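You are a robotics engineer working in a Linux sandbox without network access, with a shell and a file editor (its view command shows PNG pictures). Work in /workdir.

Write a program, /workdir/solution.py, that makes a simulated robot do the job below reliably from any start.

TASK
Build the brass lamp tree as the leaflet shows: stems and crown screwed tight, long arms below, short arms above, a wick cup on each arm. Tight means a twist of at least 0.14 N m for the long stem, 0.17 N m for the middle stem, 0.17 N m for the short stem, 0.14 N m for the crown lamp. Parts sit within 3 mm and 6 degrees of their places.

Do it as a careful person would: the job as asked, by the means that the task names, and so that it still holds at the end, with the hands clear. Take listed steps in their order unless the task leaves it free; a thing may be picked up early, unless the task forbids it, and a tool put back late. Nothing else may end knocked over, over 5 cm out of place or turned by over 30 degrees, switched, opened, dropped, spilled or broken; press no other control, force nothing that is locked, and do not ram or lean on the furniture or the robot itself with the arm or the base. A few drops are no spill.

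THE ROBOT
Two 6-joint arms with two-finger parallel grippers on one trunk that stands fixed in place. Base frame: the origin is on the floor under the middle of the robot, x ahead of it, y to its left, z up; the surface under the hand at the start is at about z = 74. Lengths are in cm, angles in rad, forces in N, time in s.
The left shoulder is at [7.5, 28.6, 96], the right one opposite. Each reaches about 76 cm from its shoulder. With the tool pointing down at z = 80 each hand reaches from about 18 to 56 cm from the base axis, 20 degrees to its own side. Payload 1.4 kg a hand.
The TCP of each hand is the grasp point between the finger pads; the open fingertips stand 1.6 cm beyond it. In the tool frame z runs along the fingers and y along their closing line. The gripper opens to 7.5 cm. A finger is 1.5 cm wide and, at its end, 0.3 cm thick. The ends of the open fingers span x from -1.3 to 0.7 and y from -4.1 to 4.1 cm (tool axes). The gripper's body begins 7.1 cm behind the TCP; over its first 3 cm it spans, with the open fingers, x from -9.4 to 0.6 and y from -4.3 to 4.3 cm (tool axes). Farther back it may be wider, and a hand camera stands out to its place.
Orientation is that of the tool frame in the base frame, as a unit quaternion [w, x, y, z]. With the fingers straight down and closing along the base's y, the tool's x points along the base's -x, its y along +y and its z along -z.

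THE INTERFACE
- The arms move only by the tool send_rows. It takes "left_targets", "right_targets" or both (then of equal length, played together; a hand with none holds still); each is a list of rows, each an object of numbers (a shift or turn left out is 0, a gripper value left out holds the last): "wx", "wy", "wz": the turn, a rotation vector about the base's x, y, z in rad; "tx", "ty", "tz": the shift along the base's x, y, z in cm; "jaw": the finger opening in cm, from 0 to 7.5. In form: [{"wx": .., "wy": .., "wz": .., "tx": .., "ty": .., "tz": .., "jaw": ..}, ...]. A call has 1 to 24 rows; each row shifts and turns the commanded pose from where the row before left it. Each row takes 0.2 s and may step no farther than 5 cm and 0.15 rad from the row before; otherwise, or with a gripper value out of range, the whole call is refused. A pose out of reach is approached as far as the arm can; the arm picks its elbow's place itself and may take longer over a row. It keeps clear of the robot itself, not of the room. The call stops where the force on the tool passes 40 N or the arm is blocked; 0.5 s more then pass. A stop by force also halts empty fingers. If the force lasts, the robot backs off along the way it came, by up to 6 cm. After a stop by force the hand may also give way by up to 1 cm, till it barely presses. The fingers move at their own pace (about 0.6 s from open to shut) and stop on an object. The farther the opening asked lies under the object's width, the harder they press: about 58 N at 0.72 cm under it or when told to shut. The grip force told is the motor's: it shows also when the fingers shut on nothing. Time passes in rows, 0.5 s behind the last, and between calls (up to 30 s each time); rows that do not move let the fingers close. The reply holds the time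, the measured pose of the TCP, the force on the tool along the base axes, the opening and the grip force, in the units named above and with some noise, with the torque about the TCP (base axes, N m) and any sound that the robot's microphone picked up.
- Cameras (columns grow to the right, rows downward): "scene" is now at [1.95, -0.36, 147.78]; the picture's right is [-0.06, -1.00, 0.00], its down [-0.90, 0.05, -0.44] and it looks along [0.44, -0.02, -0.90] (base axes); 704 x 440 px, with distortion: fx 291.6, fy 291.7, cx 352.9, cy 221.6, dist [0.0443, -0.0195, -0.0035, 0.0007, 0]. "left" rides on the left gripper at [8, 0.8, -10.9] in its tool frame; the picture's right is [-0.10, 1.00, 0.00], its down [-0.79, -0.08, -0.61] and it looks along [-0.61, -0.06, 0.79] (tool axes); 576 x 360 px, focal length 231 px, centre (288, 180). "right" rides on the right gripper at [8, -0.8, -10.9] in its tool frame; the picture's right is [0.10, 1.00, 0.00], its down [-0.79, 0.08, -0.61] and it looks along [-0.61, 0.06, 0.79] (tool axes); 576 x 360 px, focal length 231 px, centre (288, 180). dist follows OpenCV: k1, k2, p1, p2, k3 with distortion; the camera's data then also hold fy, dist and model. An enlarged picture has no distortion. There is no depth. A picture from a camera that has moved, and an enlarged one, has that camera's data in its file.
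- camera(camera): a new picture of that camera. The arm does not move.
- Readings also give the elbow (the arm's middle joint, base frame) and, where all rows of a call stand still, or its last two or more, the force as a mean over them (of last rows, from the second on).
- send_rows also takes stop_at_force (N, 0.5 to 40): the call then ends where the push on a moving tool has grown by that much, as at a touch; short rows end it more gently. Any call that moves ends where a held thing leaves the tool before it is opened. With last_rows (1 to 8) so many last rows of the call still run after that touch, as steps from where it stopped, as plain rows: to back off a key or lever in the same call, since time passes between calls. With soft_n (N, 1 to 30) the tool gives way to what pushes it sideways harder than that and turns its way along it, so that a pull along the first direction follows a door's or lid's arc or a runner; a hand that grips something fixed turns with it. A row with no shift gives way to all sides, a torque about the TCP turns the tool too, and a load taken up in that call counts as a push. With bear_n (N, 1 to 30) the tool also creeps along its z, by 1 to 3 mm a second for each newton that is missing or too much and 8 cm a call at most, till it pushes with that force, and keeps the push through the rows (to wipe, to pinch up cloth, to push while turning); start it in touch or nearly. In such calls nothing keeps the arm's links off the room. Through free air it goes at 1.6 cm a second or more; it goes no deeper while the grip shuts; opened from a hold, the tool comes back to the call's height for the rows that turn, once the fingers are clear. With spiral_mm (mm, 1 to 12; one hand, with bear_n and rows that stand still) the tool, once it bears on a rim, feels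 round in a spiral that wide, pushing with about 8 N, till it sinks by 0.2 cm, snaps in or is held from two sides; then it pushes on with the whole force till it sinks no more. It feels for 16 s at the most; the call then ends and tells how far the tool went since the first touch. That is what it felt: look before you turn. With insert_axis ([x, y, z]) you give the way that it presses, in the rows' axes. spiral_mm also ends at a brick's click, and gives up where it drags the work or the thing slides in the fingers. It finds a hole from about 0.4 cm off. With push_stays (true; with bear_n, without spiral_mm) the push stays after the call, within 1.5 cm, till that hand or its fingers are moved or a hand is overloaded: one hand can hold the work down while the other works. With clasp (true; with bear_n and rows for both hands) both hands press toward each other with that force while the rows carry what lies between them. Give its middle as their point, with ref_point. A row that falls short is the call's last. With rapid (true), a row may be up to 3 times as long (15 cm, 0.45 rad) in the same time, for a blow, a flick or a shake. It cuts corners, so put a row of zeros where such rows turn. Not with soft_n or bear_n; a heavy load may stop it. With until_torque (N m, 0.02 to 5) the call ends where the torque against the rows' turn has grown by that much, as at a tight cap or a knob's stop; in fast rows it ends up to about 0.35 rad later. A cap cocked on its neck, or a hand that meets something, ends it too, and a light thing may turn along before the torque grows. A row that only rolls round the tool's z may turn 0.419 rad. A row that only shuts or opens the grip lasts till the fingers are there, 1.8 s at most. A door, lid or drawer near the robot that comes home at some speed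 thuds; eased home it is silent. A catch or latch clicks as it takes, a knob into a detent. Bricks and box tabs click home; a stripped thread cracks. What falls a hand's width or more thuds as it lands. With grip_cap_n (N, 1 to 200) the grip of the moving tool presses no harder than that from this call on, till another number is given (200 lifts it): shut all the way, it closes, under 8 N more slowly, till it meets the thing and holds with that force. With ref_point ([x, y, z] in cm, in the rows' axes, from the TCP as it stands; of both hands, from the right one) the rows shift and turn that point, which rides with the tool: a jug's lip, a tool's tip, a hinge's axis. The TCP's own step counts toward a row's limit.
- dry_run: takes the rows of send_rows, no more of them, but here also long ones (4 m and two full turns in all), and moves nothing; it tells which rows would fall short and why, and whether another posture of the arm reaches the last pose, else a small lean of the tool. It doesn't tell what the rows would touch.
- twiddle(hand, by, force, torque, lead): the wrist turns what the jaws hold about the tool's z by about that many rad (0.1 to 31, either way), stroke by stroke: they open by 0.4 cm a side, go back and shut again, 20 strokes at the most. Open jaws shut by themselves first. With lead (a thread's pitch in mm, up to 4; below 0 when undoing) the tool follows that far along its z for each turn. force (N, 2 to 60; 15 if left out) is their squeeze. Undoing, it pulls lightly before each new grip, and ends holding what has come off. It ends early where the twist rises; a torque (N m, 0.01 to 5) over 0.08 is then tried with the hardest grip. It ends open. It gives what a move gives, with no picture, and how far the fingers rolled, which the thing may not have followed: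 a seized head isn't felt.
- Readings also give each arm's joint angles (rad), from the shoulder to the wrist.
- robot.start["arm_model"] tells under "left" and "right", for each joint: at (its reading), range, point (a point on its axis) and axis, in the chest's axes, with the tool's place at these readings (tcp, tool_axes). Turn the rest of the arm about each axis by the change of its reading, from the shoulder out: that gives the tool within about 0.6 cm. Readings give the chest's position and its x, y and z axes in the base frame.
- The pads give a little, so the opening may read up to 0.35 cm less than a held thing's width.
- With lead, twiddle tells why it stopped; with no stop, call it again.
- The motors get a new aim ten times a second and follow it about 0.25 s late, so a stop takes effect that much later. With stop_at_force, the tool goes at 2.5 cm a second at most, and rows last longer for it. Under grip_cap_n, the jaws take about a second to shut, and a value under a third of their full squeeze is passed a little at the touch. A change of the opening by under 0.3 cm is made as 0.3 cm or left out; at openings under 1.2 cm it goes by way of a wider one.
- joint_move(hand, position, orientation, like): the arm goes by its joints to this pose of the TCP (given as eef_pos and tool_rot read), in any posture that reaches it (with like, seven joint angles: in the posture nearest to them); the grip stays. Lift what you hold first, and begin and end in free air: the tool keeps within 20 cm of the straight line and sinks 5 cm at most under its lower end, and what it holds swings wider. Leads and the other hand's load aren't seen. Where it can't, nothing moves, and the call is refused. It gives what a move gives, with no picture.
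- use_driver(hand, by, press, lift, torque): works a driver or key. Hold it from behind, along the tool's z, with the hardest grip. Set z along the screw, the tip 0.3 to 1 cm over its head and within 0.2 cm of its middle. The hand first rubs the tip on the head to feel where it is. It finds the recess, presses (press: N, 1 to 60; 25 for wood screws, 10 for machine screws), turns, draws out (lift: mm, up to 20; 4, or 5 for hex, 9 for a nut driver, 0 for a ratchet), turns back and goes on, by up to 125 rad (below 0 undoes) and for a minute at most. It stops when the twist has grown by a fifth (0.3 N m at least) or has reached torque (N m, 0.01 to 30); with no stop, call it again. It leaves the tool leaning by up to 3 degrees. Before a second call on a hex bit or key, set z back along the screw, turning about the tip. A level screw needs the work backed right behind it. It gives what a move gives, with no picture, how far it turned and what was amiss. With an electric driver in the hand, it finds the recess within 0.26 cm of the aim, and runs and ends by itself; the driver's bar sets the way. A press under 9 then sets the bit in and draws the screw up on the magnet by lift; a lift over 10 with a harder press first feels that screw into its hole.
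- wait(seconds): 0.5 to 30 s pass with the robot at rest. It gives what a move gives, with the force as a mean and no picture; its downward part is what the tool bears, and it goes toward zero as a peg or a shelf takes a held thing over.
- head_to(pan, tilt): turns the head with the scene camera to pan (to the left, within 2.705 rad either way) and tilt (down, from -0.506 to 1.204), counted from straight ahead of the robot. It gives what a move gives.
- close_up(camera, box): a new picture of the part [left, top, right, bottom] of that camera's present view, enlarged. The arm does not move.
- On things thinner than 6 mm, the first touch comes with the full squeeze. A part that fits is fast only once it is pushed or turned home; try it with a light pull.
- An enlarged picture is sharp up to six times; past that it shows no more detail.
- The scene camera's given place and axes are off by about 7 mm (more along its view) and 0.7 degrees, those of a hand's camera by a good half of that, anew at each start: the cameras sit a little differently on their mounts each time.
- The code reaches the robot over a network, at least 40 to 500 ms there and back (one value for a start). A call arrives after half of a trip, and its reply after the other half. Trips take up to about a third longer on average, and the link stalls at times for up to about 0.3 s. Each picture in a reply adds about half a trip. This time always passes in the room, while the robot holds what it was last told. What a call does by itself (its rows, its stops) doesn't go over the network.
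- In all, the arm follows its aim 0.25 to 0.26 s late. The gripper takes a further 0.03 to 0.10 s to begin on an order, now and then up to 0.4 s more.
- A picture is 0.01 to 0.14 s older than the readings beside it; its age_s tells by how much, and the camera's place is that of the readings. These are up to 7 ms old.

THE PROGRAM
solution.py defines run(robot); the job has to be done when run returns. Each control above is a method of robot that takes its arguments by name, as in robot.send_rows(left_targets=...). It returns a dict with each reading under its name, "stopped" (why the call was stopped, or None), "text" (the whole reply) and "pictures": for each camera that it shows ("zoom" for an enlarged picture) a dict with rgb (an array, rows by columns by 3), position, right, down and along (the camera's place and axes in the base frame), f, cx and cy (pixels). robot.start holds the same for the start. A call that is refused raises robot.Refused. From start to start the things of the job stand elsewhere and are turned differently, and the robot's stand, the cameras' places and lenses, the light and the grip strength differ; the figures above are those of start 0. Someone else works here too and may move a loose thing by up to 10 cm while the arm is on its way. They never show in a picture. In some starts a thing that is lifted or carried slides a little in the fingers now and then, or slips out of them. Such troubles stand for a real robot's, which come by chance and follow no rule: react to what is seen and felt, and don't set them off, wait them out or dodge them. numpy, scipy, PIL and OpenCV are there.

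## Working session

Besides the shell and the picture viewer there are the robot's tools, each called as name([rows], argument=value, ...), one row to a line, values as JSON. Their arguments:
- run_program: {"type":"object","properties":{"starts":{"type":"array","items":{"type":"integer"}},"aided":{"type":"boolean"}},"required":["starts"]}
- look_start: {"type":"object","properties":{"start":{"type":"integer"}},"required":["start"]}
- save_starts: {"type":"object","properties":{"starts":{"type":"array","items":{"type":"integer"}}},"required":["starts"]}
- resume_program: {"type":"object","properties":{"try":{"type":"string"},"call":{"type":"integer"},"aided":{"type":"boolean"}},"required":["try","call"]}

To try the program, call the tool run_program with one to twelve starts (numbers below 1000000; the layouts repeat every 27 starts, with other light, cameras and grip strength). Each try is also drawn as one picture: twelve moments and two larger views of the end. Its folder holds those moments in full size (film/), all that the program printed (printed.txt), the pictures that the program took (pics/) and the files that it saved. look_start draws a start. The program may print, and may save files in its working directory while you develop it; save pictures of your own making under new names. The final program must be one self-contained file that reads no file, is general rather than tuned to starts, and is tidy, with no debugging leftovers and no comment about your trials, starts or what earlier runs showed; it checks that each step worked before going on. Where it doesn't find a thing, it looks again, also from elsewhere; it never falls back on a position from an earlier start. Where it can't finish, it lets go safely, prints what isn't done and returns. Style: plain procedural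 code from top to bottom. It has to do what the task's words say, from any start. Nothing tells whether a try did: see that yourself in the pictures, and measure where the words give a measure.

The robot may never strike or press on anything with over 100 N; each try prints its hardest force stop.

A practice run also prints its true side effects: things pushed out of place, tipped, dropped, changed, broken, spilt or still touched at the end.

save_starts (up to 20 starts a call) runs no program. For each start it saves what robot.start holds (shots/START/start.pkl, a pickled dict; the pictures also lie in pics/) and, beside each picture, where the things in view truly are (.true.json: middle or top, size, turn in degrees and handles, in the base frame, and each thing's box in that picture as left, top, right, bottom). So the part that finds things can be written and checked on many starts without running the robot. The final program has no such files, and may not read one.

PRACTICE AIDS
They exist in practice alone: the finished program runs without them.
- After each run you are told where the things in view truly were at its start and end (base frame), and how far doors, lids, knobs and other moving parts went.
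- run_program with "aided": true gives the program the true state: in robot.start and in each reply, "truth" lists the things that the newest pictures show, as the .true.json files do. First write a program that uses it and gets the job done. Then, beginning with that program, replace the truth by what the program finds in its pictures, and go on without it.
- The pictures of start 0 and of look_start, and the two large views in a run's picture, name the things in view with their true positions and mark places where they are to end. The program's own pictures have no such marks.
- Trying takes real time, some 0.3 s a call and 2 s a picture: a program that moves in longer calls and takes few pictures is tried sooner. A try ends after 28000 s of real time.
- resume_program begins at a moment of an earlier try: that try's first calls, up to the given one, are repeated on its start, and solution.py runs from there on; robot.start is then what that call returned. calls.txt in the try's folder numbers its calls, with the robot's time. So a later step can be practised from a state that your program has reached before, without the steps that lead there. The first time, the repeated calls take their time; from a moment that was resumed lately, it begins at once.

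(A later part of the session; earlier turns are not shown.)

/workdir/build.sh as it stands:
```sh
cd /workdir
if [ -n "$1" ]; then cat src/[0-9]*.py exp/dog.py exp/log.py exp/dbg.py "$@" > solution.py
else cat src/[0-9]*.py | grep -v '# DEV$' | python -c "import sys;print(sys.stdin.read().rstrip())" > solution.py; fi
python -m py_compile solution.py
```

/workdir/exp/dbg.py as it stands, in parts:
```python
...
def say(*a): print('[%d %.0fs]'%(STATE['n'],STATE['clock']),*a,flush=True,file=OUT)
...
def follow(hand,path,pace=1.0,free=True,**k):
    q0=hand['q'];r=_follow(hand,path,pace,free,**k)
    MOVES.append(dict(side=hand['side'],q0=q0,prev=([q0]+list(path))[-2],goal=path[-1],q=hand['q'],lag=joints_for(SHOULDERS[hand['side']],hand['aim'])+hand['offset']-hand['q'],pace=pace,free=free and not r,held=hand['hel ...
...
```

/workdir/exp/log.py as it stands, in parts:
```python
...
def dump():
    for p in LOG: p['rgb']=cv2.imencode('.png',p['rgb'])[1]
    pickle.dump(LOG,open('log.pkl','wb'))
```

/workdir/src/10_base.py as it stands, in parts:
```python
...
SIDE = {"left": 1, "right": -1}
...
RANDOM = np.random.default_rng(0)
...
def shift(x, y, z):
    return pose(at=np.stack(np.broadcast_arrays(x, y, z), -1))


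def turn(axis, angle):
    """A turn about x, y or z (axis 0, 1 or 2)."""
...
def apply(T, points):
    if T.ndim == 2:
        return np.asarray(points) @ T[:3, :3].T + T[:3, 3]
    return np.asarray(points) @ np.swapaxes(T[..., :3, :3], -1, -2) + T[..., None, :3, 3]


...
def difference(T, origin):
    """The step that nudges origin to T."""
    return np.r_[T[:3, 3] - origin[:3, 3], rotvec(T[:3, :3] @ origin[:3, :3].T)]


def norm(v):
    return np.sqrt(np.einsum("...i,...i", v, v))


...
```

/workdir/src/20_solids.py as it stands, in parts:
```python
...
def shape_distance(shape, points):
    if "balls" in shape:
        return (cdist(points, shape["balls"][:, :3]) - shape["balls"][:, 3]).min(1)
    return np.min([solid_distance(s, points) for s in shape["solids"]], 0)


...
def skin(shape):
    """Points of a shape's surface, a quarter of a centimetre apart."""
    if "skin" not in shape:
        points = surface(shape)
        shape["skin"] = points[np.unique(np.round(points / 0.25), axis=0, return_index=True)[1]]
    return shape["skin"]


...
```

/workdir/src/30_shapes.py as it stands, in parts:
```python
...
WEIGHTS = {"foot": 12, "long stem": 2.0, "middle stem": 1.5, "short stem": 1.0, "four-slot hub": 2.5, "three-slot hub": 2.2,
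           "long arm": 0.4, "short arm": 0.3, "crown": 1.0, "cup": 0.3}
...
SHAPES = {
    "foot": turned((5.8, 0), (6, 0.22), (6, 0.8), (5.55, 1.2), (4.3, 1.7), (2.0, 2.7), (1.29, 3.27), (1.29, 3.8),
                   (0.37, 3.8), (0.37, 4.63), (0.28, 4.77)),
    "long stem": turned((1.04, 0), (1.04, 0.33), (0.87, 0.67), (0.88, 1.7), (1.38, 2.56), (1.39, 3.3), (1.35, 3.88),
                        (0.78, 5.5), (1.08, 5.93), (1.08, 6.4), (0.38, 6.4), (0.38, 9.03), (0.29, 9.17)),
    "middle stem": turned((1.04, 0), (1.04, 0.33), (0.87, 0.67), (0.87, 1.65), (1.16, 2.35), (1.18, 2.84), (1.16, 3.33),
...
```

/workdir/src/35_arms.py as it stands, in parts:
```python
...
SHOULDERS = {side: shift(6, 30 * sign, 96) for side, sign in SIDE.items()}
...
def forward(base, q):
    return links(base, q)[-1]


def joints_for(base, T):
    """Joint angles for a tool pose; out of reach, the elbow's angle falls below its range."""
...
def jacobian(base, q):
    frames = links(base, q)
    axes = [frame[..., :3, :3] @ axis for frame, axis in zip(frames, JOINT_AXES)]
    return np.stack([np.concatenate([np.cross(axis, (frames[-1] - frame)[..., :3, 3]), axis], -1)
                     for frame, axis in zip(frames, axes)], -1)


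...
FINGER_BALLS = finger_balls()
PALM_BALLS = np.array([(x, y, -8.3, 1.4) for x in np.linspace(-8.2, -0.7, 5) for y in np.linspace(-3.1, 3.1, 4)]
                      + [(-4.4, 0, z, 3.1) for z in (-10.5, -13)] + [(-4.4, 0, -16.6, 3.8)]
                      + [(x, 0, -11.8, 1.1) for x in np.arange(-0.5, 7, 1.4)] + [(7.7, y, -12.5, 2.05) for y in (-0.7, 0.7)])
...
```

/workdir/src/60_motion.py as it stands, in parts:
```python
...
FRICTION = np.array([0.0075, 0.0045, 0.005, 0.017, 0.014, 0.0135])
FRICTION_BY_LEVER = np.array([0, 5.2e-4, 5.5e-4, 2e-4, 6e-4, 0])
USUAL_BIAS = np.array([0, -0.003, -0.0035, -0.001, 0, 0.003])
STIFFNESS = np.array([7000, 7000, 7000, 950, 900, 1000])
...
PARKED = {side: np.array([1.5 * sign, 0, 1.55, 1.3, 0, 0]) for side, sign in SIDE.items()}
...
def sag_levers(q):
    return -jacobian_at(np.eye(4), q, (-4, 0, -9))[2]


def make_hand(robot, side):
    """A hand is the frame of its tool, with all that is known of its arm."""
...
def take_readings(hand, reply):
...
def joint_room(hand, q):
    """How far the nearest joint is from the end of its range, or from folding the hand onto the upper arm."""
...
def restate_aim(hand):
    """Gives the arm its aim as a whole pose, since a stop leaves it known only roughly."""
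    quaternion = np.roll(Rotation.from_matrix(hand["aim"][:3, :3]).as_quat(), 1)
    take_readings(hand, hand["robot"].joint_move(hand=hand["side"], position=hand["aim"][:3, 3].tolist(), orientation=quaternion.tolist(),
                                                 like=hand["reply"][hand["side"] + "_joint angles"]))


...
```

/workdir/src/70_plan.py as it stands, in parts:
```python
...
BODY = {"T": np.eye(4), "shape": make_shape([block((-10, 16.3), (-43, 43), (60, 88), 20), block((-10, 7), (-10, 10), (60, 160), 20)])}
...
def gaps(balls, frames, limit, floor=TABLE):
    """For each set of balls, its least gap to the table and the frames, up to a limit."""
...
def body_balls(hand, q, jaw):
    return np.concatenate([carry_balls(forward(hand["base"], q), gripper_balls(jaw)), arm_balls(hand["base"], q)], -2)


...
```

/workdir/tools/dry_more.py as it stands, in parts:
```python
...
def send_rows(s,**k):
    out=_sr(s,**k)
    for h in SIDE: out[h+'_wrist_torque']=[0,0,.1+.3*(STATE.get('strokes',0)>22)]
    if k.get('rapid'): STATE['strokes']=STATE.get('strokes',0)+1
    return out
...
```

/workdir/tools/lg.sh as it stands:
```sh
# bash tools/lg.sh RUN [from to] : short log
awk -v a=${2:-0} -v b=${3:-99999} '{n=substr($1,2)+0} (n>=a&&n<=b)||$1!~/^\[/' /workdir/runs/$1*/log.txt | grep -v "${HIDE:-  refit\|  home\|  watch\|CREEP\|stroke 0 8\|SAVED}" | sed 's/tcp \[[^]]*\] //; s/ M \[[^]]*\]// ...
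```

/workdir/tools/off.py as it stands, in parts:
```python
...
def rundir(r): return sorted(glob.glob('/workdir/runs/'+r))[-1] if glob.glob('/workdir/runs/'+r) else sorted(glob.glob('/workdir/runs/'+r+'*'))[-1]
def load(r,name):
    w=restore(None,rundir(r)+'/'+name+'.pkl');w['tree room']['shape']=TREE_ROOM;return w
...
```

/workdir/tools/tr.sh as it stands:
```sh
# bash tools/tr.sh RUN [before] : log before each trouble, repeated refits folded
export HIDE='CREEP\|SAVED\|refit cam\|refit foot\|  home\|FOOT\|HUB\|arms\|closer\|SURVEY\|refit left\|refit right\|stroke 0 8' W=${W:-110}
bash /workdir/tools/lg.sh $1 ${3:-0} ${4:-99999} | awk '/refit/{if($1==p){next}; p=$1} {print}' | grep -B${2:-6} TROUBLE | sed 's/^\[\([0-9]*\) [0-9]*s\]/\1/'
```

```bash
cd /workdir && cat tools/mv.py tools/off.py tools/dry.py tools/dry_more.py tools/dryall.sh exp/dog.py exp/log.py; ls runs | tail -12; ls runs/028_start27 | head; head -c 1500 runs/028_start27/calls.txt; du -sh runs; df -h . | tail -1
```

```text
import pickle,sys,numpy as np
np.set_printoptions(precision=0,suppress=True,linewidth=200,formatter={'float':lambda x:'%5.0f'%x})
M=pickle.load(open('/workdir/runs/%s/moves.pkl'%sys.argv[1],'rb'))
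for m in M:
    if int(sys.argv[2])<=m['n']<=int(sys.argv[3]): print(m['n'],'F' if m['free'] else '-','step',1e3*(m['goal']-m['prev']),'miss',1e3*(m['q']-m['goal']),'lag',1e3*m['lag'],*(['q',100*m['q']] if len(sys.argv)>4 else []))
# offline helpers: exec(open('tools/off.py').read())
import pickle,sys,os,time,json,glob
os.makedirs('/tmp/dry',exist_ok=True);os.chdir('/tmp/dry')
exec(compile(''.join(open(f).read() for f in sorted(glob.glob('/workdir/src/[0-9]*.py'))+['/workdir/exp/dog.py','/workdir/exp/log.py','/workdir/exp/dbg.py']),'all','exec'))
sys.path.insert(0,'/workdir/tools');from plot import grid
OUT=sys.stdout
def rundir(r): return sorted(glob.glob('/workdir/runs/'+r))[-1] if glob.glob('/workdir/runs/'+r) else sorted(glob.glob('/workdir/runs/'+r+'*'))[-1]
def load(r,name):
    w=restore(None,rundir(r)+'/'+name+'.pkl');w['tree room']['shape']=TREE_ROOM;return w
def pic(r,n):
    calls=[int(l.split()[0]) for l in open(rundir(r)+'/calls.txt') if l.split()[-1] in('close_up','camera')];fs=sorted(glob.glob(rundir(r)+'/pics/*.png'),key=lambda f:int(os.path.basename(f).split('_')[0]))
    f=fs[calls.index(n)-len(calls)];p=json.load(open(f[:-3]+'json'));p['rgb']=cv2.imread(f)[...,::-1].copy();return p
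def hand_at(w,r,side,n,jaw=None):
    m=[m for m in pickle.load(open(rundir(r)+'/moves.pkl','rb')) if m['side']==side and m['n']<=n][-1];h=w['hands'][side]
    h['q']=m['q'];h['T']=forward(h['base'],h['q']);h['jaw']=jaw or h['jaw']
    h['shape']=ball_shape(np.vstack([gripper_balls(h['jaw']),carry_balls(inverse(h['T']),arm_balls(h['base'],h['q']))]));return h
# kinematic dry run of solution.py with perfect vision: python tools/dry.py layout...
import pickle,sys,os,time
os.makedirs('/tmp/dry',exist_ok=True);os.chdir('/tmp/dry');exec(compile(open('/workdir/solution.py').read(),'/workdir/solution.py','exec'))
LAY=pickle.load(open('/workdir/cache/layouts','rb'))
class R:
    class Refused(Exception): pass
    def __init__(s):
        s.start=pickle.load(open('/workdir/shots/0/start.pkl','rb'));s.T={h:forward(SHOULDERS[h],read_joints(s.start,h)) for h in SIDE};s.t=0
        s.q={h:read_joints(s.start,h) for h in SIDE};s.jaw={h:7.5 for h in SIDE};s.width=0
    def rep(s):
        r=dict(s.start,stopped=None,clock=s.t,text='')
        for h in SIDE:
            q=s.q[h];T=forward(SHOULDERS[h],q);k=SIDE[h];r[h+'_joint angles']=[-k*q[0],q[1],0,q[2],q[3],k*q[4]+np.pi/2,-k*q[5]];r[h+'_eef_pos']=T[:3,3];r[h+'_tool_rot']=np.roll(Rotation.from_matrix(T[:3,:3]).as_quat(),1);r[h+'_gripper_width']=s.jaw[h]
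        r['pictures']=dict(r['pictures'],zoom=r['pictures']['scene']);return r
    def send_rows(s,**k):
        s.t+=.8
        for h in SIDE:
            for w in k.get(h+'_targets',[]):
                d=np.array([w.get(a,0) for a in('tx','ty','tz','wx','wy','wz')]);m=3 if k.get('rapid') else 1;assert norm(d[:3])<5*m and norm(d[3:])<.15*m,d;s.T[h]=nudged(s.T[h],d);s.t+=.2
                a=joints_for(SHOULDERS[h],s.T[h]);s.q[h]=np.clip(s.q[h],a-FRICTION,a+FRICTION)
                if 'jaw' in w: s.jaw[h]=w['jaw'] or s.width;s.t+=.5
        return s.rep()
    def __getattr__(s,n): return lambda **k:s.rep()
def first_survey(w):
    for k in('boards','loose'): w[k]=[make_thing(a,b.copy()) for a,b in lay[k]]
    w['scene']['T']=lay['scene']
def note_table(w,v): w['table']=lay['table'];w['fixtures']=[leaflet_frame(lay['edge'])]
def sighting(w,h): return dict(read=h['q']-h['offset'],T=h['T'],covariance=np.eye(6)*1e-6)
find_mount=adjust_all=look_at=look_at_held=watch=lambda *a,**k:True
_pick=pick
def pick(w,p): r.width=p["width"];return _pick(w,p)
_say=say;OUT=sys.stdout
def say(*a):
    if not str(a[0]).startswith('  '): _say(*a)
def save(*a): pass
if os.path.exists('/workdir/tools/dry_more.py'): exec(open('/workdir/tools/dry_more.py').read())
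for n in sys.argv[1:]:
    lay=LAY[int(n)];r=R();STATE['n']=0;print('=== layout',n);run(r)
def true_of(*a): return ''
_sr=R.send_rows
def send_rows(s,**k):
    out=_sr(s,**k)
    for h in SIDE: out[h+'_wrist_torque']=[0,0,.1+.3*(STATE.get('strokes',0)>22)]
    if k.get('rapid'): STATE['strokes']=STATE.get('strokes',0)+1
    return out
R.send_rows=send_rows
_sd=screw_down
def screw_down(w,p):
    STATE['strokes']=0;r.width=5.6 if p['kind']=='crown' else 2.16;STATE['h']=.5;_sd(w,p);STATE['h']=0;w['tree'][0]['T']=w['tree'][0]['T']@turn(2,-RANDOM.uniform(0,1))
for k in WEIGHTS: WEIGHTS[k]=0
FRICTION_BY_LEVER*=0;USUAL_BIAS*=0
def watch(w,h,t,play,part):
    if t is part: part['T']=part['seat']@shift(0,0,STATE.get('h',0))
    return True
def view_of(w,c,*a): return {"camera":c}
refit=turn_to_slots=turn_to_arms=fit=snap=lambda *a,**k:1
find_foot=lambda *a:0
is_gone=lambda *a:False
survey=lambda w:0
def look_again(w): raise KeyError('dry')
cd /workdir
(timeout 550 python tools/dry.py $(seq 0 2 25) > /tmp/d0.txt 2>&1 & timeout 550 python tools/dry.py $(seq 1 2 25) > /tmp/d1.txt 2>&1; wait)
cat /tmp/d0.txt /tmp/d1.txt | awk '/=== layout/{n=$3;p=0;e="";t=""} /SITE/{s=$0;sub(/.*SITE /,"",s);sub(/cost.*/,"",s)} /PICK/{p++; if($NF>2.2)t=t" "$5 substr($6,1,1) "=" $NF} /TROUBLE/{e=$0} /Error/{if(e=="")e=$0} /NOPATH/{t=t" np"$NF} /cpu/{print n,s,"picks",p,$2,$4,t,e}' | sort -n
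import signal, faulthandler
class TimeUp(BaseException): pass
def watchdog(seconds):
    def ring(*a): raise TimeUp()
    try: faulthandler.dump_traceback_later(seconds+90,exit=True,file=open('hang.txt','w'))
    except Exception as e: print('no faulthandler',e)
    try: signal.signal(signal.SIGALRM,ring);signal.alarm(seconds)
    except Exception as e: print('no alarm',e)
import pickle,time
np.set_printoptions(precision=3,suppress=True,linewidth=200)
LOG=[]
def shot(robot,tag,cam,box=None):
    r=robot.camera(camera=cam) if box is None else robot.close_up(camera=cam,box=[float(b) for b in box])
    p=dict(r['pictures'][cam if box is None else 'zoom'])
    p.update(tag=tag,cam=cam,box=box,read={k:v for k,v in r.items() if k not in('pictures','text')})
    LOG.append(p);return p
def dump():
    for p in LOG: p['rgb']=cv2.imencode('.png',p['rgb'])[1]
    pickle.dump(LOG,open('log.pkl','wb'))
024_start4
025_start10
026_start10
027_start10
028_start27
028_start28
028_start29
028_start30
028_start31
028_start32
028_start40
028_start44
calls.txt
film
film.png
hang.txt
log.txt
moves.pkl
pics
printed.txt
solution.py
t1032.pkl
1 4.7 s send_rows
2 4.9 s camera
3 5.4 s close_up
4 10.0 s send_rows
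5 10.3 s camera
6 10.7 s close_up
7 12.3 s head_to
8 12.6 s camera
9 12.9 s close_up
10 13.4 s close_up
11 13.8 s close_up
12 14.3 s close_up
13 14.7 s close_up
14 15.1 s close_up
15 15.5 s close_up
16 16.0 s close_up
17 16.4 s close_up
18 16.8 s close_up
19 17.2 s close_up
20 17.6 s close_up
21 27.6 s send_rows
22 27.8 s camera
23 31.3 s send_rows
24 31.6 s camera
25 36.7 s send_rows
26 36.9 s camera
27 40.3 s send_rows
28 40.6 s camera
29 43.4 s send_rows
30 43.7 s camera
31 49.0 s send_rows
32 53.0 s send_rows
33 53.3 s camera
34 56.9 s send_rows
35 57.1 s camera
36 60.6 s send_rows
37 60.9 s camera
38 64.4 s send_rows
39 64.7 s camera
40 68.2 s send_rows
41 68.4 s camera
42 72.3 s send_rows
43 79.6 s send_rows
44 79.9 s close_up
45 81.5 s send_rows
46 81.8 s close_up
47 83.6 s send_rows
48 85.0 s send_rows
49 86.3 s send_rows
50 88.5 s send_rows
51 90.9 s send_rows
52 91.1 s close_up
53 95.7 s send_rows
54 96.0 s close_up
55 98.2 s send_rows
56 99.5 s send_rows
57 101.0 s send_rows
58 102.5 s send_rows
59 104.9 s send_rows
60 105.2 s close_up
61 109.9 s send_rows
62 110.4 s close_up
63 112.2 s send_rows
64 112.5 s close_up
65 114.4 s send_rows
66 115.9 s send_rows
67 117.5 s send_rows
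68 119.7 s send_rows
69 120.0 s close_up
70 124.2 s send_rows
71 124.5 s close_up
72 126.4 s send_rows
73 127.8 s send_rows
74 129.4 s send_rows
75 131.6 s send_rows
76 131.9 s close_up
77 135.9 s send_rows
78 136.1 s close4.3G	runs
/dev/vda        252G  5.9G   76G   8% /
```

```bash
cd /workdir && cat > /tmp/k.py <<'E'
exec(open('/workdir/tools/off.py').read())
np.set_printoptions(precision=0,suppress=True,linewidth=200,formatter={'float':lambda x:'%4.0f'%x})
for r in ['028_start27','028_start29','028_start31']:
    M=pickle.load(open(rundir(r)+'/moves.pkl','rb'));calls={int(l.split()[0]):l.split()[-1] for l in open(rundir(r)+'/calls.txt')}
    side=max(SIDE,key=lambda s:sum(m['side']==s for m in M));M=[m for m in M if m['side']==side]
    res=[]
    for m in M:
        way=np.sign(m['goal']-m['prev'])*(abs(m['goal']-m['prev'])>.0005);q=m['goal']
        w=WEIGHTS[m['held']] if m['held'] else 0
        e=m['lag']-(USUAL_BIAS+w*jacobian(SHOULDERS[side],q)[2]/STIFFNESS+way*(FRICTION+FRICTION_BY_LEVER*abs(sag_levers(q))))
        e[(way==0)|(abs(m['q']-m['q0'])<.002)]=np.nan
        res.append(e if m['free'] else e*np.nan)
    res=np.array(res);print(r,side,'joint_moves',[n for n in calls if calls[n]=='joint_move'])
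    for k in range(0,len(M),25):
        print(M[k]['n'],1e3*np.nanmedian(res[k:k+25],0),1e3*np.nanstd(res[k:k+25],0))
E
timeout 100 python /tmp/k.py 2>/dev/null
```

```text
028_start27 right joint_moves [541, 543, 645, 648, 880, 883, 984, 986, 1037, 1039, 1091, 1093]
4 [   1    1    0    3    0   -1] [   3    3    2    5    2    2]
73 [   0   -1   -2    1   -1   -0] [   2    5    7    7    1    2]
115 [   3    2   -4    2   -0    0] [   2    4    7   11    9    5]
183 [   5    6   -7    4   -3    1] [   0    3    6    8    1    0]
247 [   1    6   -4   -2   -4    2] [   3    4    6    5    4    3]
303 [   1   11   -8    0   -0    4] [   3    3    2    4    0    0]
340 [  -1    3    4   -8   -0    3] [   2    7    7    6    4    2]
394 [  -2   -0   10   -8    5    1] [   2    2    6    4    5    2]
444 [ nan  nan    7   -9  nan  nan] [ nan  nan    0    0  nan  nan]
484 [   3   23  -14   -8    4   14] [   3    7   12   26    8   18]
519 [   2   -3    2  -19    1    6] [   2   15    5   18    1   19]
610 [  10    5    3  -62   14  -12] [   1    1    0   20   11    4]
683 [   1    5    1    9   -1   -4] [   2    4    6    6    2    3]
750 [   0    1   -0    4    0   -3] [   1    3    3    6    1    2]
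799 [   1    9   -6   -4   -3   -7] [   2    4    6    8    5    4]
833 [  -2    4    0   -6   -4  -17] [   7   22   13   27   15   12]
879 [   1    2    1    3    1   -0] [   0    5   11    6    3    2]
969 [ nan   -5    8   -8   -0   -4] [ nan    0    0    0    4    1]
028_start29 left joint_moves [548, 551, 599, 600, 788, 791, 842, 845, 937, 940]
1 [  -1   -1    3   -1   -0   -6] [   2    3    3    4    2    1]
71 [   2   -4    2   -3   -1   -6] [   2    8    5    9    6    9]
122 [  -8    4    2    3  nan  -13] [   2    3    0    7  nan    0]
162 [  -2   -1    4   -0   -2  -14] [   3    7   10   11    4    3]
210 [  -7   -1    1    2    5  -15] [   4    4    6    2    2    2]
255 [  -6  -12   11    1    2   -8] [   3    3    5    5    5    5]
297 [  -1   -2   16    3    3  -14] [   3    7   10    8    4    4]
341 [  -5   -5   -1   10    4  -11] [   3    4    4    5    2    2]
392 [  -4  -13   15    0    8  -13] [   1    3    6    6    3    1]
435 [   2  -16   11   -1    1  -12] [   3    2    8   11    2    2]
500 [   4   -7    4    9  -11   -1] [   1    6    6    6    9    2]
613 [   1   -7    7   -4   -3   -1] [   2    8    9   18    3    3]
692 [  -1   -2   -2    1    3   -2] [   2    3    4    6    3    1]
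767 [   1   -2    5   -1   -3   -2] [   2   18   16    4    3    0]
863 [   1   -3    2    1   -0   -3] [   3    3    3    4    3    3]
028_start31 right joint_moves [48, 50, 371, 374, 691, 692, 730, 733, 766, 767, 800, 801]
4 [  -0    3    3    2    1   -1] [   2    5    6    6    2    3]
93 [  -1    7   -0    1   -2    0] [   3    4    8    7    4    3]
159 [   4    5   -4    5   -1    0] [   0    7   11    8    0    1]
198 [   0    5   -3   -3    1   -7] [   4    7   10    9    2    1]
277 [   4    7   -7    3   -4    2] [   4    4    9    9    0    3]
326 [  -1   18   -5  -10    5  nan] [   0   22   12   28    0  nan]
365 [  -1   -6    6    3   -2   -3] [   2    4    5    7    1    5]
450 [   0   -1   -5    5   -2    0] [   3    3    5    6    3    3]
499 [  -5   -9   15   -4    4  -11] [   4    3    4    3    1    4]
539 [ -12   -7   17   -1    2  -18] [   2    5    7    9    2    3]
582 [  -6  -11   18   -4   -2  -12] [   1    7   13    7    3    2]
620 [ -20  -13   12  -10   22  -23] [   4    5   15    9    7    4]
661 [ -13  -18   16    0    6  -21] [   7    6   12   10    9    6]
751 [ nan  nan  nan  nan  nan  nan] [ nan  nan  nan  nan  nan  nan]
```

```bash
cd /workdir && cat > exp/e10.py <<'E'
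LIMIT=420
def trial(robot):
    h=make_hand(robot,'right');o=make_hand(robot,'left')
    follow(o,[PARKED['left']],free=False)
    follow(h,[joints_for(h['base'],shift(36,-14,95)@turn(1,np.pi))],free=False)
    def rows(n,**k):
        for _ in range(n): take_readings(h,robot.send_rows(right_targets=[k]*24))
    rows(1,wz=0.002,tx=0.05)
    for n,k in ((5,dict(wz=0.0004,tx=0.004)),(5,dict(wz=0.0014,tx=0.014)),(3,dict(wz=0.00244,tx=0.0244))):
        T=h['T'];rows(n,**k);say('round',k,24*n*k['tx'],24*n*k['wz'],difference(h['T'],T))
    h['aim']=forward(SHOULDERS['right'],h['q']-h['offset']);restate_aim(h)
    follow(h,[joints_for(h['base'],shift(36,-14,95)@turn(1,np.pi))],free=False)
    N=40000;u=RANDOM.uniform
    T=shift(u(17,36,N),u(-55,25,N),u(75,95,N))@turn(0,RANDOM.normal(0,.35,N))@turn(1,RANDOM.normal(0,.35,N))@turn(2,u(0,6.3,N))@turn(1,np.pi)
    h['base']=SHOULDERS['right'];q=joints_for(h['base'],T);ok=joint_room(h,q)>0.06;T,q=T[ok][:3000],q[ok][:3000]
    g=gaps(body_balls(h,q,7.5),[BODY],9,floor=0);ok=(g>-3)&(g<4);out=[]
    for t,qq,gg in list(zip(T[ok],q[ok],g[ok]))[:260]:
        r=robot.dry_run(right_targets=[dict(zip(("tx","ty","tz","wx","wy","wz"),difference(t,h['aim']).tolist()))])
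        out.append((qq,gg,r['text']));pickle.dump(out,open('body.pkl','wb'))
E
bash build.sh exp/e10.py
```

```text
(no output)
```

run_program(starts=[10])

```text
start 10: the program ran to its end; ended at 168 s after 278 calls; force stops 0; side effects: none; picture: runs/029_start10/film.png
truly, at the start (base frame, cm): lamp foot middle [41.1, -6.6, 76.4], turned 169.0 degrees; four-slot hub middle [38.6, -26.7, 74.9], turned 7.0 degrees; long lamp arm middle [63.4, -24.4, 75.4], turned -9.0 degrees; wick cup middle [52.9, -6.4, 75.4], turned 75.0 degrees; long lamp arm middle [46.1, -24.5, 74.9], turned -115.0 degrees; wick cup middle [65.5, -9.4, 75.4], turned 163.0 degrees; long lamp arm middle [37.2, -48.4, 75.4], turned -42.0 degrees; wick cup middle [37.4, -34.5, 75.4], turned 163.0 degrees; three-slot hub middle [33.6, 11.9, 74.9], turned -136.0 degrees; short lamp arm middle [61.1, -19.5, 75.2], turned 164.0 degrees; wick cup middle [29.9, -22.4, 75.4], turned 122.0 degrees; short lamp arm middle [62.1, -34.2, 75.2], turned 160.0 degrees; wick cup middle [28.4, -3.5, 75.4], turned -18.0 degrees; short lamp arm middle [61.8, -43.7, 75.2], turned 147.0 degrees; wick cup middle [28.1, -40.3, 75.4], turned -90.0 degrees; long stem middle [46.4, 2.6, 75.3], turned -147.0 degrees
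truly, at the end (base frame, cm): lamp foot middle [41.1, -6.6, 76.4], turned 169.0 degrees; four-slot hub middle [38.6, -26.7, 74.9], turned 7.0 degrees; long lamp arm middle [63.4, -24.4, 75.4], turned -9.0 degrees; wick cup middle [52.9, -6.4, 75.4], turned 75.0 degrees; long lamp arm middle [46.1, -24.5, 74.9], turned -115.0 degrees; wick cup middle [65.5, -9.4, 75.4], turned 163.0 degrees; long lamp arm middle [37.2, -48.4, 75.4], turned -42.0 degrees; wick cup middle [37.4, -34.5, 75.4], turned 163.0 degrees; long lamp arm middle [46.6, -42.4, 75.7], turned -171.0 degrees; wick cup middle [57.0, -53.9, 75.4], turned -127.0 degrees; three-slot hub middle [33.6, 11.9, 74.9], turned -136.0 degrees; short lamp arm middle [61.1, -19.5, 75.2], turned 164.0 degrees; wick cup middle [29.9, -22.4, 75.4], turned 122.0 degrees; short lamp arm middle [62.1, -34.2, 75.2], turned 160.0 degrees; wick cup middle [28.4, -3.5, 75.4], turned -18.0 degrees; short lamp arm middle [61.8, -43.7, 75.2], turned 147.0 degrees
```

```bash
cd /workdir; cat runs/029_start10/log.txt; python - <<'E'
import pickle,collections,re
o=pickle.load(open('runs/029_start10/body.pkl','rb'))
c=collections.defaultdict(list)
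for q,g,t in o: c[re.sub(r'[-\d.]+','#',t)[:230]].append(round(g,1))
for k,v in c.items(): print(len(v),k,sorted(v)[:4],sorted(v)[-8:])
E
```

```text
[8 40s] round {'wz': 0.0004, 'tx': 0.004} 0.48 0.048 [ 0.192 -0.046 -0.057 -0.004  0.001  0.042]
[13 68s] round {'wz': 0.0014, 'tx': 0.014} 1.68 0.168 [ 1.269 -0.123  0.066 -0.002 -0.007  0.161]
[16 85s] round {'wz': 0.00244, 'tx': 0.0244} 1.7568000000000001 0.17568 [ 1.491 -0.132  0.068 -0.002 -0.001  0.171]
[278 88s] cpu 1 mem 163
228 every row is in reach [np.float64(-2.0), np.float64(-1.7), np.float64(-1.6), np.float64(-1.6)] [np.float64(3.8), np.float64(3.8), np.float64(3.8), np.float64(3.8), np.float64(3.8), np.float64(3.8), np.float64(3.8), np.float64(3.8)]
11 right hand would fall short: row # (row #: the arm would meet the robot's body; short by # cm and # rad; no clear posture reaches the last pose from here) [np.float64(-2.9), np.float64(-2.8), np.float64(-2.8), np.float64(-2.8)] [np.float64(-2.8), np.float64(-2.7), np.float64(-2.6), np.float64(-2.5), np.float64(-2.4), np.float64(-2.2), np.float64(-2.0), np.float64(-1.7)]
19 right hand would fall short: row # (row #: the arm would meet the robot's body; short by # cm and # rad; no clear posture reaches the last pose from here; it does with the tool turned by [#, #, #] rad about the base axes) [np.float64(-2.6), np.float64(-2.3), np.float64(-2.2), np.float64(-2.0)] [np.float64(-1.4), np.float64(-1.3), np.float64(-1.2), np.float64(-0.9), np.float64(-0.6), np.float64(-0.4), np.float64(-0.0), np.float64(0.3)]
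1 right hand would fall short: row # (row #: the arm would meet the robot's body; short by # cm and # rad; another posture of the arm reaches the last pose) [np.float64(3.1)] [np.float64(3.1)]
1 right hand would fall short: row # (row #: joint # at its end (# is at the shoulder); short by # cm and # rad; no clear posture reaches the last pose from here; it does with the tool turned by [#, #, #] rad about the base axes) [np.float64(-0.9)] [np.float64(-0.9)]
```

```bash
cd /workdir && cat > /tmp/k.py <<'E'
exec(open('/workdir/tools/off.py').read())
o=pickle.load(open('/workdir/runs/029_start10/body.pkl','rb'));h={'base':SHOULDERS['right']}
rows=[]
for q,g,t in o:
    b=body_balls(h,q,7.5);d=shape_distance(BODY['shape'],b[:,:3])-1.1*b[:,3];k=np.argmin(d)
    rows.append((g,'body' in t,k,b[k],forward(h['base'],q)[:3,3]))
print(len(FINGER_BALLS),len(PALM_BALLS))
for r in sorted(rows,key=lambda r:(r[3][3],r[0])):
    if r[1] or r[0]<0: print('%.1f'%r[0],'X' if r[1] else '.',r[2],r[3].round(1),r[4].round(0))
E
timeout 100 python /tmp/k.py 2>&1 | cut -c1-70 | paste - - | column -t -s$'\t'; bash tools/tr.sh 028_start28 3 2>/dev/null | grep -i -B3 body | cut -c1-220 | head -20
```

```text
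bash: column: command not found
```

```bash
cd /workdir && timeout 100 python /tmp/k.py 2>&1 | cut -c1-70 | paste - - ; grep -h -B3 "robot's body" runs/028*/log.txt | cut -c1-220 | head -12
```

```text
52 31	-2.8 X 3 [ 13.6 -24.9  81.8   0.2] [ 18. -25.  82.]
-2.8 X 3 [ 13.7 -14.7  76.8   0.2] [ 17. -17.  78.]	-2.7 X 55 [13.8  3.  82.1  0.2] [17.  6. 82.]
-2.4 X 3 [14.  -5.5 74.9  0.2] [18. -6. 75.]	-1.1 . 0 [14.9 -3.6 87.1  0.2] [18. -6. 88.]
-0.4 X 0 [ 16.1 -18.5  80.4   0.2] [ 20. -18.  80.]	-0.1 . 3 [16.3 -7.6 76.5  0.2] [ 19. -11.  78.]
-0.1 . 3 [16.4 17.8 79.   0.2] [18. 14. 80.]	3.1 X 52 [ 17.4 -46.1  81.    0.2] [ 18. -50.  81.]
-2.6 X 75 [ 14.  -38.5  85.7   0.3] [ 18. -38.  84.]	-2.0 X 33 [14.9 17.5 85.5  0.6] [19. 19. 81.]
-2.8 X 93 [ 14.4 -40.8  80.2   0.8] [ 19. -37.  78.]	-2.2 X 38 [15.  -2.4 86.5  0.8] [22. -1. 83.]
-2.2 X 41 [15.  -2.  86.6  0.8] [17. -7. 85.]	-1.7 X 38 [15.5 -7.5 87.1  0.8] [ 20. -10.  81.]
-1.6 X 38 [15.5  6.7 86.7  0.8] [21.  4. 82.]	-2.9 X 42 [ 14.6 -38.6  82.5   1. ] [ 17. -49.  81.]
-2.5 X 46 [15.  -9.2 81.9  1. ] [ 18. -12.  76.]	-2.0 X 45 [ 15.5 -41.6  79.1   1. ] [ 20. -46.  75.]
-1.9 X 46 [15.5 -6.4 86.8  1. ] [ 19. -12.  84.]	-1.9 X 51 [ 15.5 -38.6  82.6   1. ] [ 21. -41.  77.]
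-1.6 . 47 [15.9 -2.4 87.2  1. ] [26. -7. 83.]	-1.5 X 47 [15.9 -1.9 85.3  1. ] [24. -4. 77.]
-1.4 X 42 [16.  20.7 87.1  1. ] [23. 15. 82.]	-1.4 X 51 [16.  -5.1 86.   1. ] [23. -8. 83.]
-1.3 X 94 [ 16.1 -42.8  84.2   1. ] [ 23. -35.  83.]	-1.2 X 46 [16.2 12.6 82.8  1. ] [21. 13. 77.]
-0.9 X 98 [ 16.5 -27.5  84.9   1. ] [ 21. -29.  80.]	0.3 X 51 [ 17.8 -41.8  80.4   1. ] [ 23. -47.  78.]
-2.6 X 133 [16.   5.  84.8  2. ] [24. -4. 76.]	-2.3 X 133 [ 15.2 -29.   88.    2. ] [ 28. -28.  80.]
-2.0 . 133 [ 7.2 -4.4 91.   2. ] [20. -5. 83.]	-1.6 . 133 [  7.5   8.4 100.9   2. ] [19.  5. 93.]
-1.6 X 134 [ 16.9 -22.6  84.3   2. ] [ 28. -18.  76.]	-0.6 X 133 [ 16.6 -18.6  89.7   2. ] [ 21. -26.  78.]
-0.4 . 134 [ 16.9 -44.5  88.9   2. ] [ 19. -38.  76.]	-0.3 . 133 [ 17.6 -37.4  89.5   2. ] [ 26. -42.  79.]
-0.1 . 133 [12.4 14.1 90.2  2. ] [22. 12. 79.]	-0.0 X 134 [18.6  6.1 86.4  2. ] [20. 16. 75.]
-0.5 . 126 [ 20.3 -42.4  86.9   3.8] [ 30. -30.  80.]	-1.6 X 145 [ 10.2 -10.4 120.2   4.3] [19. -4. 88.]
-0.1 . 145 [ 11.2 -12.3 121.8   4.3] [25.  3. 92.]	-1.7 . 140 [ 10.4 -11.5 109.9   4.8] [23. 21. 88.]
-1.3 . 140 [ 11.1 -10.5 108.4   4.8] [22. 15. 88.]	-1.1 . 141 [ 11.3 -11.1 115.1   4.8] [23. 12. 89.]
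-0.9 . 141 [ 11.4 -11.3 115.3   4.8] [28. 14. 79.]	-0.7 . 141 [ 11.4 -11.8 115.7   4.8] [21. 14. 86.]
-0.6 . 140 [ 11.9  -9.6 106.7   4.8] [33. 19. 79.]	
[586 958s] SEAT short stem [-0.6 -0.2  0.7] [-11. -15.  -0.]
[586 958s] SAVED w586
[586 958s] PICK the long arm right [26.5  3.2 75.4] up 1.00 w 0.50 lean 11 cost 0.14
[587 963s] SOUND right hand out of reach, approached as far as the arm can: row 13 (row 13: the arm would meet the robot's body; short by 1.0 cm and 0.035 rad)
--
[629 1005s]   closer long arm [26.3  3.2 75.9] 0.92 [0.51 0.84] [309. 277.]
[629 1005s] SAVED w629
[629 1005s] PICK the long arm right [26.3  3.2 75.9] up 1.00 w 0.50 lean 6 cost 0.23
[632 1018s] SOUND right hand out of reach, approached as far as the arm can: row 7 (row 7: the arm would meet the robot's body; short by 0.7 cm and 0.035 rad)
--
[673 1054s]   closer long arm [26.3  3.2 76. ] 0.92 [0.66 0.78] [286. 275.]
[673 1054s] SAVED w673
```

```bash
cd /workdir && grep -l "robot's body" runs/028*/log.txt; cat > /tmp/k.py <<'E'
exec(open('/workdir/tools/off.py').read())
for r in sorted(glob.glob('/workdir/runs/028*')):
    f=sorted(glob.glob(r+'/w*.pkl'))
    if f:
        w=load(os.path.basename(r),os.path.basename(f[0])[:-4]);print(r[-7:],[h['errors'][6:12] for h in w['hands'].values()],w['table'][:,0].min())
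E
timeout 100 python /tmp/k.py; cat tools/ed.py
```

```text
runs/028_start30/log.txt
start27 [array([-0.115, -0.177, -0.103,  0.   , -0.013,  0.008]), array([ 1.719, -0.016, -0.293, -0.001, -0.015,  0.009])] 26.386017
start28 [array([ 0.718,  0.016, -0.166,  0.003, -0.012,  0.01 ]), array([ 0.409, -0.279, -0.07 , -0.003, -0.016,  0.01 ])] 26.65632
start29 [array([ 1.174, -1.474, -0.223,  0.001, -0.014, -0.001]), array([ 1.407, -1.207, -0.105, -0.003, -0.016,  0.009])] 27.41065
start30 [array([ 1.182, -0.292, -0.333,  0.   , -0.012, -0.011]), array([ 0.352, -0.463, -0.186,  0.001, -0.014,  0.01 ])] 16.556324
start31 [array([-0.522,  0.908, -0.1  , -0.   , -0.009, -0.003]), array([ 0.833,  1.09 , -0.323, -0.001, -0.011,  0.005])] 26.035696
start40 [array([-1.59 ,  0.361, -0.149,  0.   , -0.014, -0.001]), array([-0.945,  0.449, -0.082, -0.001, -0.01 , -0.005])] 25.87273
start44 [array([ 0.014, -0.16 , -0.181,  0.001, -0.01 , -0.004]), array([-1.36 , -0.334, -0.14 , -0.001, -0.015, -0.004])] 26.103212
import glob
def sub(a,b,count=1):
    hits=[p for p in sorted(glob.glob('/workdir/src/*.py')) if a in open(p).read()]
    assert len(hits)==1 and (count!=1 or open(hits[0]).read().count(a)==1),(hits,a)
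    s=open(hits[0]).read();open(hits[0],'w').write(s.replace(a,b))
def fn(name,text):
    "replace the top-level function of that name by text"
    import re
    hits=[p for p in sorted(glob.glob('/workdir/src/*.py')) if '\ndef %s('%name in open(p).read()];assert len(hits)==1,(name,hits)
    s=open(hits[0]).read();i=s.index('\ndef %s('%name)+1;m=re.search(r'\n\n\n(?=\S|$)',s[i:]);j=i+m.end()
    open(hits[0],'w').write(s[:i]+(text.strip('\n')+'\n\n\n' if text else '')+s[j:])
```

```bash
cd /workdir && cat runs/02[678]*/log.txt | awk '/INSERT/{printf "\n%s %s:",$4,$5} / over \[| down \[| pushed \[/{s=$0; sub(/^[^]]*\] */,"",s); match(s,/\[[^]]*\]/); t=substr(s,RSTART,RLENGTH); gsub(/ +/," ",t); if($3!="pushed") printf " %s%s",substr($3,1,1),t; else printf " p"} /TROUBLE/{printf " T"}' | sort | cut -c1-250
```

```text
four-slot hub: o[ 1.8 -1.4 6.4] d[-0.5 0.7 -6.8] p
four-slot hub: o[-0.2 1.6 5.3] d[-1.8 -0.2 -7.4] p
four-slot hub: o[-0.6 -0.7 4.2] d[ 0.7 2.1 -4.8] p T
four-slot hub: o[-0.6 1. 5.1] d[-0.4 -1.8 -6.5] p
four-slot hub: o[-1.4 -0.3 6.2] d[ 0. 1.8 -6.2] p
four-slot hub: o[0.3 1.8 5.4] d[-0.4 -0.9 -4.6] p
four-slot hub: o[0.8 0.9 5.4] d[-2. 0. -7.9] p
long arm: T
long arm: T
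long arm: T
long arm: T T
long arm: o[ 1.1 -1.3 5.8] d[-1.6 1. -2.7] p T T T T T T
long arm: o[ 1.5 -0.9 5.1] d[-0.9 0.7 -5.5] p p
long arm: o[ 1.6 -0.7 4.6] d[-0.1 1.3 -0.7] o[-0.2 1. 3.7] d[-1.6 1.3 -8.4] p
long arm: o[ 1.6 -0.9 6.2] d[-0.2 0.4 -7.5] p
long arm: o[ 1.9 -1.2 5.7] d[-0.7 -0.5 -4.3] p
long arm: o[ 2. -0.2 4.7] d[-0.7 -1.4 -4.3] p
long arm: o[-0. -1.5 4.8] d[ 0.2 0.2 -4.7] p
long arm: o[-0.6 1.9 6. ] d[ 0.1 -0.6 -8.3] p
long arm: o[-0.7 -1.7 5.6] d[-1.1 -0.3 -6.2] p
long arm: o[-0.7 -1.9 5.9] d[ 0.4 0.9 -6.7] p T T
long arm: o[-0.7 1.6 5.7] d[ 0.3 -1. -7.5] p
long arm: o[-0.7 2.8 5.2] d[-0.7 1.3 -0.3] o[-0. 1.5 3.3] d[-0. -1. -6.2] p
long arm: o[-0.8 1.8 5.2] d[-0.5 -0.7 -5. ] p
long arm: o[-0.9 -1.2 6.4] d[-0. 0.6 -6.4] p
long arm: o[-0.9 -2.3 6. ] d[ 0.8 -0.4 -5.7] p
long arm: o[-1.2 -1.3 6.2] d[ 0.5 -0.8 -5.6] p
long arm: o[-1.3 0.7 3.9] d[-0.2 0.8 -2.8] p p T
long arm: o[-1.3 4.2 6.1] d[-1. 2.1 -0.6] o[-0.8 1.3 5.1] d[-0.2 -1.2 -5.4] p T
long arm: o[-1.6 0.2 5. ] d[ 0.1 -2.2 -4.7] p T T T T T T T T T T T T
long arm: o[0.9 1.1 6. ] d[-1.1 -0.7 -7.2] p T T T
long arm: o[1.3 0.3 4.1] d[-1.3 0.9 -6.9] p
long arm: o[1.3 1. 5.6] d[-1.1 -0.4 -8. ] p
long arm: o[1.4 1.4 6.5] d[-0.5 -1.4 -8.9] p
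long arm: o[1.6 0.8 7.3] d[-0.4 -0.4 -8.4] p
long arm: o[1.7 1.1 6.2] d[-0.2 -0.3 -0.7] o[1.8 0.9 5.8] d[-1.3 -0.4 -6.2] p
long arm: o[1.8 0.1 3.5] d[-0.7 0.7 -2.8] p p p T
long stem: o[ 0.7 -3.5 6.1] d[-0.4 1.6 -2.9] p
long stem: o[ 1.1 -2.9 6.1] d[-0.9 0.6 -4.2] p
long stem: o[-0.5 4. 5.9] d[ 0.4 -1.2 -4.2] p T
long stem: o[-1.8 3.3 5. ] d[-0.7 -0.1 -3.2] p
long stem: o[-2.1 -2.4 6.1] d[-0.9 2. -2.3] o[-1.1 -2. 3.5] d[-0.2 1. -5.4] p
long stem: o[-2.4 -2.2 5.8] d[ 1.5 1.4 -1.5] o[-0.9 -1.6 2.9] d[ 1.7 1.3 -2.1] o[-2.2 -1.4 3.5] d[ 0.2 1.2 -2.3] o[-2. -3.1 3.4] d[ 0.1 0.6 -5.1] p
long stem: o[1.6 1.9 3.8] d[ 0.2 -0.5 -4.7] p
middle stem: o[ 1. -1.3 4.7] d[ 0.1 -0.1 -4.9] p
middle stem: o[-0.1 1.8 5.2] d[-0.2 -1. -5.7] p
middle stem: o[-0.4 2.3 5.5] d[-0.5 -0.2 -4.6] p
middle stem: o[-1. 2.2 4.7] d[-0.5 -1.3 -5.5] p
middle stem: o[-1.2 0.6 4. ] d[ 1. 0.2 -5.8] p T
middle stem: o[-2.4 -0.1 5.3] d[ 0.5 0.2 -5. ] p
middle stem: o[1.1 1.6 5.2] d[ 1.7 -1. -2.1] o[-0.9 1.4 2.4] d[-0.3 -0.4 -5. ] p
short arm: T
short arm: T T
short arm: T T
short arm: T T T T T
short arm: o[ 0.5 -0.5 6.1] d[ 0.2 0.7 -6.5] p T T
short arm: o[-0.4 0. 5.7] d[-0.4 0.2 -9. ] p
short arm: o[-0.5 0.1 4.8] d[ 0.1 -0.4 -6.6] p
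short arm: o[0.8 0.5 5.5] d[-0.6 -0.6 -8.9] p
short stem: o[ 0.6 -0.4 6. ] d[-0.1 -0.2 -5.1] p
short stem: o[-0. -0.5 4.4] d[ 0.1 -0.7 -5.6] p
short stem: o[-0.4 0. 5.7] d[-0.1 0.3 -5.2] p
short stem: o[-0.6 0.4 4.5] d[-0.8 -0.1 -3.6] p
short stem: o[-0.8 0.5 4.6] d[-1. 1.3 -5.2] p
short stem: o[-0.9 0.2 4.9] d[-0.9 -0. -5.2] p
short stem: o[0.2 0.2 4.7] d[ 0.1 0.1 -4.6] p T T T T T
three-slot hub: o[ 0.4 -0.6 4.9] d[-0.6 0.7 -5.8] p
three-slot hub: o[-0. -0.5 5.7] d[-0.5 -0.5 -5.5] p
three-slot hub: o[-0.4 -0.1 6. ] d[ 0.5 1.1 -8.9] p
three-slot hub: o[-0.8 -0.1 4.7] d[-1.8 -0.5 -4.5] p
three-slot hub: o[-0.8 -0.2 4.1] d[-2. -0.2 -6.3] p
three-slot hub: o[-1.1 -0.3 6.9] d[-0.8 0.6 -6.2] p
three-slot hub: o[0.5 0.8 7.5] d[-1. 0.1 -6. ] p
```

```bash
cd /workdir && cat > /tmp/k.py <<'E'
exec(open('/workdir/tools/off.py').read())
LAY=pickle.load(open('/workdir/cache/layouts','rb'))
for n in (range(len(LAY)) if isinstance(LAY,list) else sorted(LAY)):
    out=[]
    for k,T in LAY[n]['loose']:
        p=apply(T,skin(SHAPES[k]));m=apply(T,SHAPES[k]['middle']);b=min(SHOULDERS.values(),key=lambda b:norm(m[:2]-b[:2,3]));d=norm(p[:,:2]-b[:2,3])
        if norm(m[:2]-b[:2,3])>62: out.append('%s (%.0f,%.0f) up%.1f D %.1f [%.1f %.1f]'%(k,*m[:2],T[2,2],norm(m[:2]-b[:2,3]),d.min(),d.max()))
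    print(n,len(LAY[n]['loose']),'; '.join(out))
h=dict(base=SHOULDERS['right'],offset=np.zeros(6))
q=RANDOM.uniform([0,.3,.3,-1.5,-.5,-2.05],[0,1.9,1.3,1.5,.5,2.05],(400000,6));T=forward(h['base'],q);tip=apply(T,[(0,0,1.5)])[:,0]
ok=(abs(tip[:,2]-74.4)<.2);q,T,tip=q[ok],T[ok],tip[ok];ok=gaps(body_balls(h,q,0),[],1)>0;q,T,tip=q[ok],T[ok],tip[ok];D=norm(tip[:,:2]-h['base'][:2,3]);lean=np.degrees(np.arccos(-T[:,2,2]))
for lo in (.34,.6,1.0):
    print(lo,[(a,round(D[(q[:,2]>lo)&(lean<a)].max(),1)) for a in (20,30,40,50,60,70,90)])
E
timeout 100 python /tmp/k.py | sed 's/np.float64//g'; grep -h "refit" runs/028*/log.txt | grep -v -e "refit right" -e "refit left" -e "refit cam" | wc -l
```

```text
0 21 long arm (66,6) up1.0 D 64.4 [63.2 66.1]; short arm (68,-10) up1.0 D 64.7 [63.6 66.0]
1 20 long arm (69,-47) up1.0 D 65.3 [63.0 67.6]; cup (68,1) up1.0 D 68.4 [66.5 70.4]; short arm (69,-38) up1.0 D 63.5 [62.3 64.5]; short arm (68,-25) up1.0 D 62.2 [61.5 63.3]
2 21 three-slot hub (68,15) up1.0 D 63.8 [61.3 66.3]; cup (68,-0) up1.0 D 68.5 [66.5 70.4]; cup (68,-21) up1.0 D 62.5 [60.6 64.5]; long arm (68,-30) up1.0 D 62.1 [58.6 65.6]; long arm (70,-8) up1.0 D 67.5 [63.4 71.7]
3 21 long stem (68,39) up-0.1 D 62.9 [59.0 66.5]
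4 21 cup (62,-1) up1.0 D 63.0 [61.1 65.0]; long arm (67,-43) up1.0 D 62.8 [60.1 65.6]
5 21 
6 21 three-slot hub (68,18) up1.0 D 63.4 [60.9 65.9]
7 21 crown (75,24) up1.0 D 69.0 [66.2 71.8]; long stem (65,5) up-0.1 D 64.2 [59.6 68.8]; short arm (70,-32) up1.0 D 64.1 [63.6 65.1]; long arm (71,-11) up1.0 D 67.7 [65.0 70.6]; long arm (72,-46) up1.0 D 67.7 [63.6 72.0]
8 21 long arm (65,-2) up1.0 D 65.5 [63.3 67.7]; long arm (68,-25) up1.0 D 62.3 [61.8 63.4]
9 21 cup (68,4) up1.0 D 67.2 [65.3 69.2]; short arm (68,-31) up1.0 D 62.4 [59.5 65.6]; long arm (68,12) up1.0 D 64.2 [59.9 68.7]; short arm (69,-16) up1.0 D 64.3 [61.5 67.5]
10 21 cup (67,-9) up1.0 D 64.4 [62.5 66.4]
11 21 
12 21 middle stem (73,34) up-0.1 D 67.2 [65.2 68.8]; cup (74,-19) up1.0 D 69.3 [67.4 71.3]; long arm (68,-35) up1.0 D 62.4 [61.4 63.1]; long arm (73,0) up1.0 D 73.0 [70.9 75.1]; long arm (74,-30) up1.0 D 68.4 [64.6 72.2]
13 21 cup (69,-12) up1.0 D 65.5 [63.5 67.4]; long arm (68,7) up1.0 D 66.0 [63.1 69.1]; cup (79,-34) up1.0 D 73.2 [71.2 75.1]
14 21 cup (76,-33) up1.0 D 69.9 [68.0 71.8]; long arm (62,-1) up1.0 D 63.3 [59.3 67.5]
15 21 
16 21 cup (68,-0) up1.0 D 69.1 [67.2 71.1]; short arm (68,-19) up1.0 D 63.4 [60.5 66.6]
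17 21 cup (70,-21) up1.0 D 64.8 [62.8 66.7]; long arm (68,-4) up1.0 D 67.3 [66.8 68.4]
18 21 short arm (71,-4) up1.0 D 70.1 [69.0 71.0]; short arm (70,-34) up1.0 D 64.5 [61.9 67.0]
19 21 
20 21 crown (68,28) up1.0 D 62.1 [59.3 64.9]
21 21 four-slot hub (66,-0) up1.0 D 67.4 [64.7 70.1]; long arm (68,-46) up1.0 D 64.1 [61.1 67.1]; long arm (68,-8) up1.0 D 66.2 [62.4 70.1]
22 21 four-slot hub (68,-7) up1.0 D 66.1 [63.4 68.8]; cup (69,-26) up1.0 D 62.7 [60.7 64.6]; long arm (64,0) up1.0 D 65.3 [61.6 69.1]
23 21 three-slot hub (69,10) up1.0 D 65.8 [63.3 68.3]; cup (71,-24) up1.0 D 65.0 [63.1 67.0]; cup (76,-41) up1.0 D 70.6 [68.7 72.6]
24 21 
25 21 
0.34 [(20, (60.9)), (30, (65.7)), (40, (70.2)), (50, (72.6)), (60, (74.3)), (70, (75.3)), (90, (75.3))]
0.6 [(20, (60.9)), (30, (64.8)), (40, (69.0)), (50, (72.5)), (60, (73.5)), (70, (74.6)), (90, (74.6))]
1.0 [(20, (55.3)), (30, (61.9)), (40, (65.1)), (50, (69.6)), (60, (70.2)), (70, (71.2)), (90, (71.2))]
1296
```

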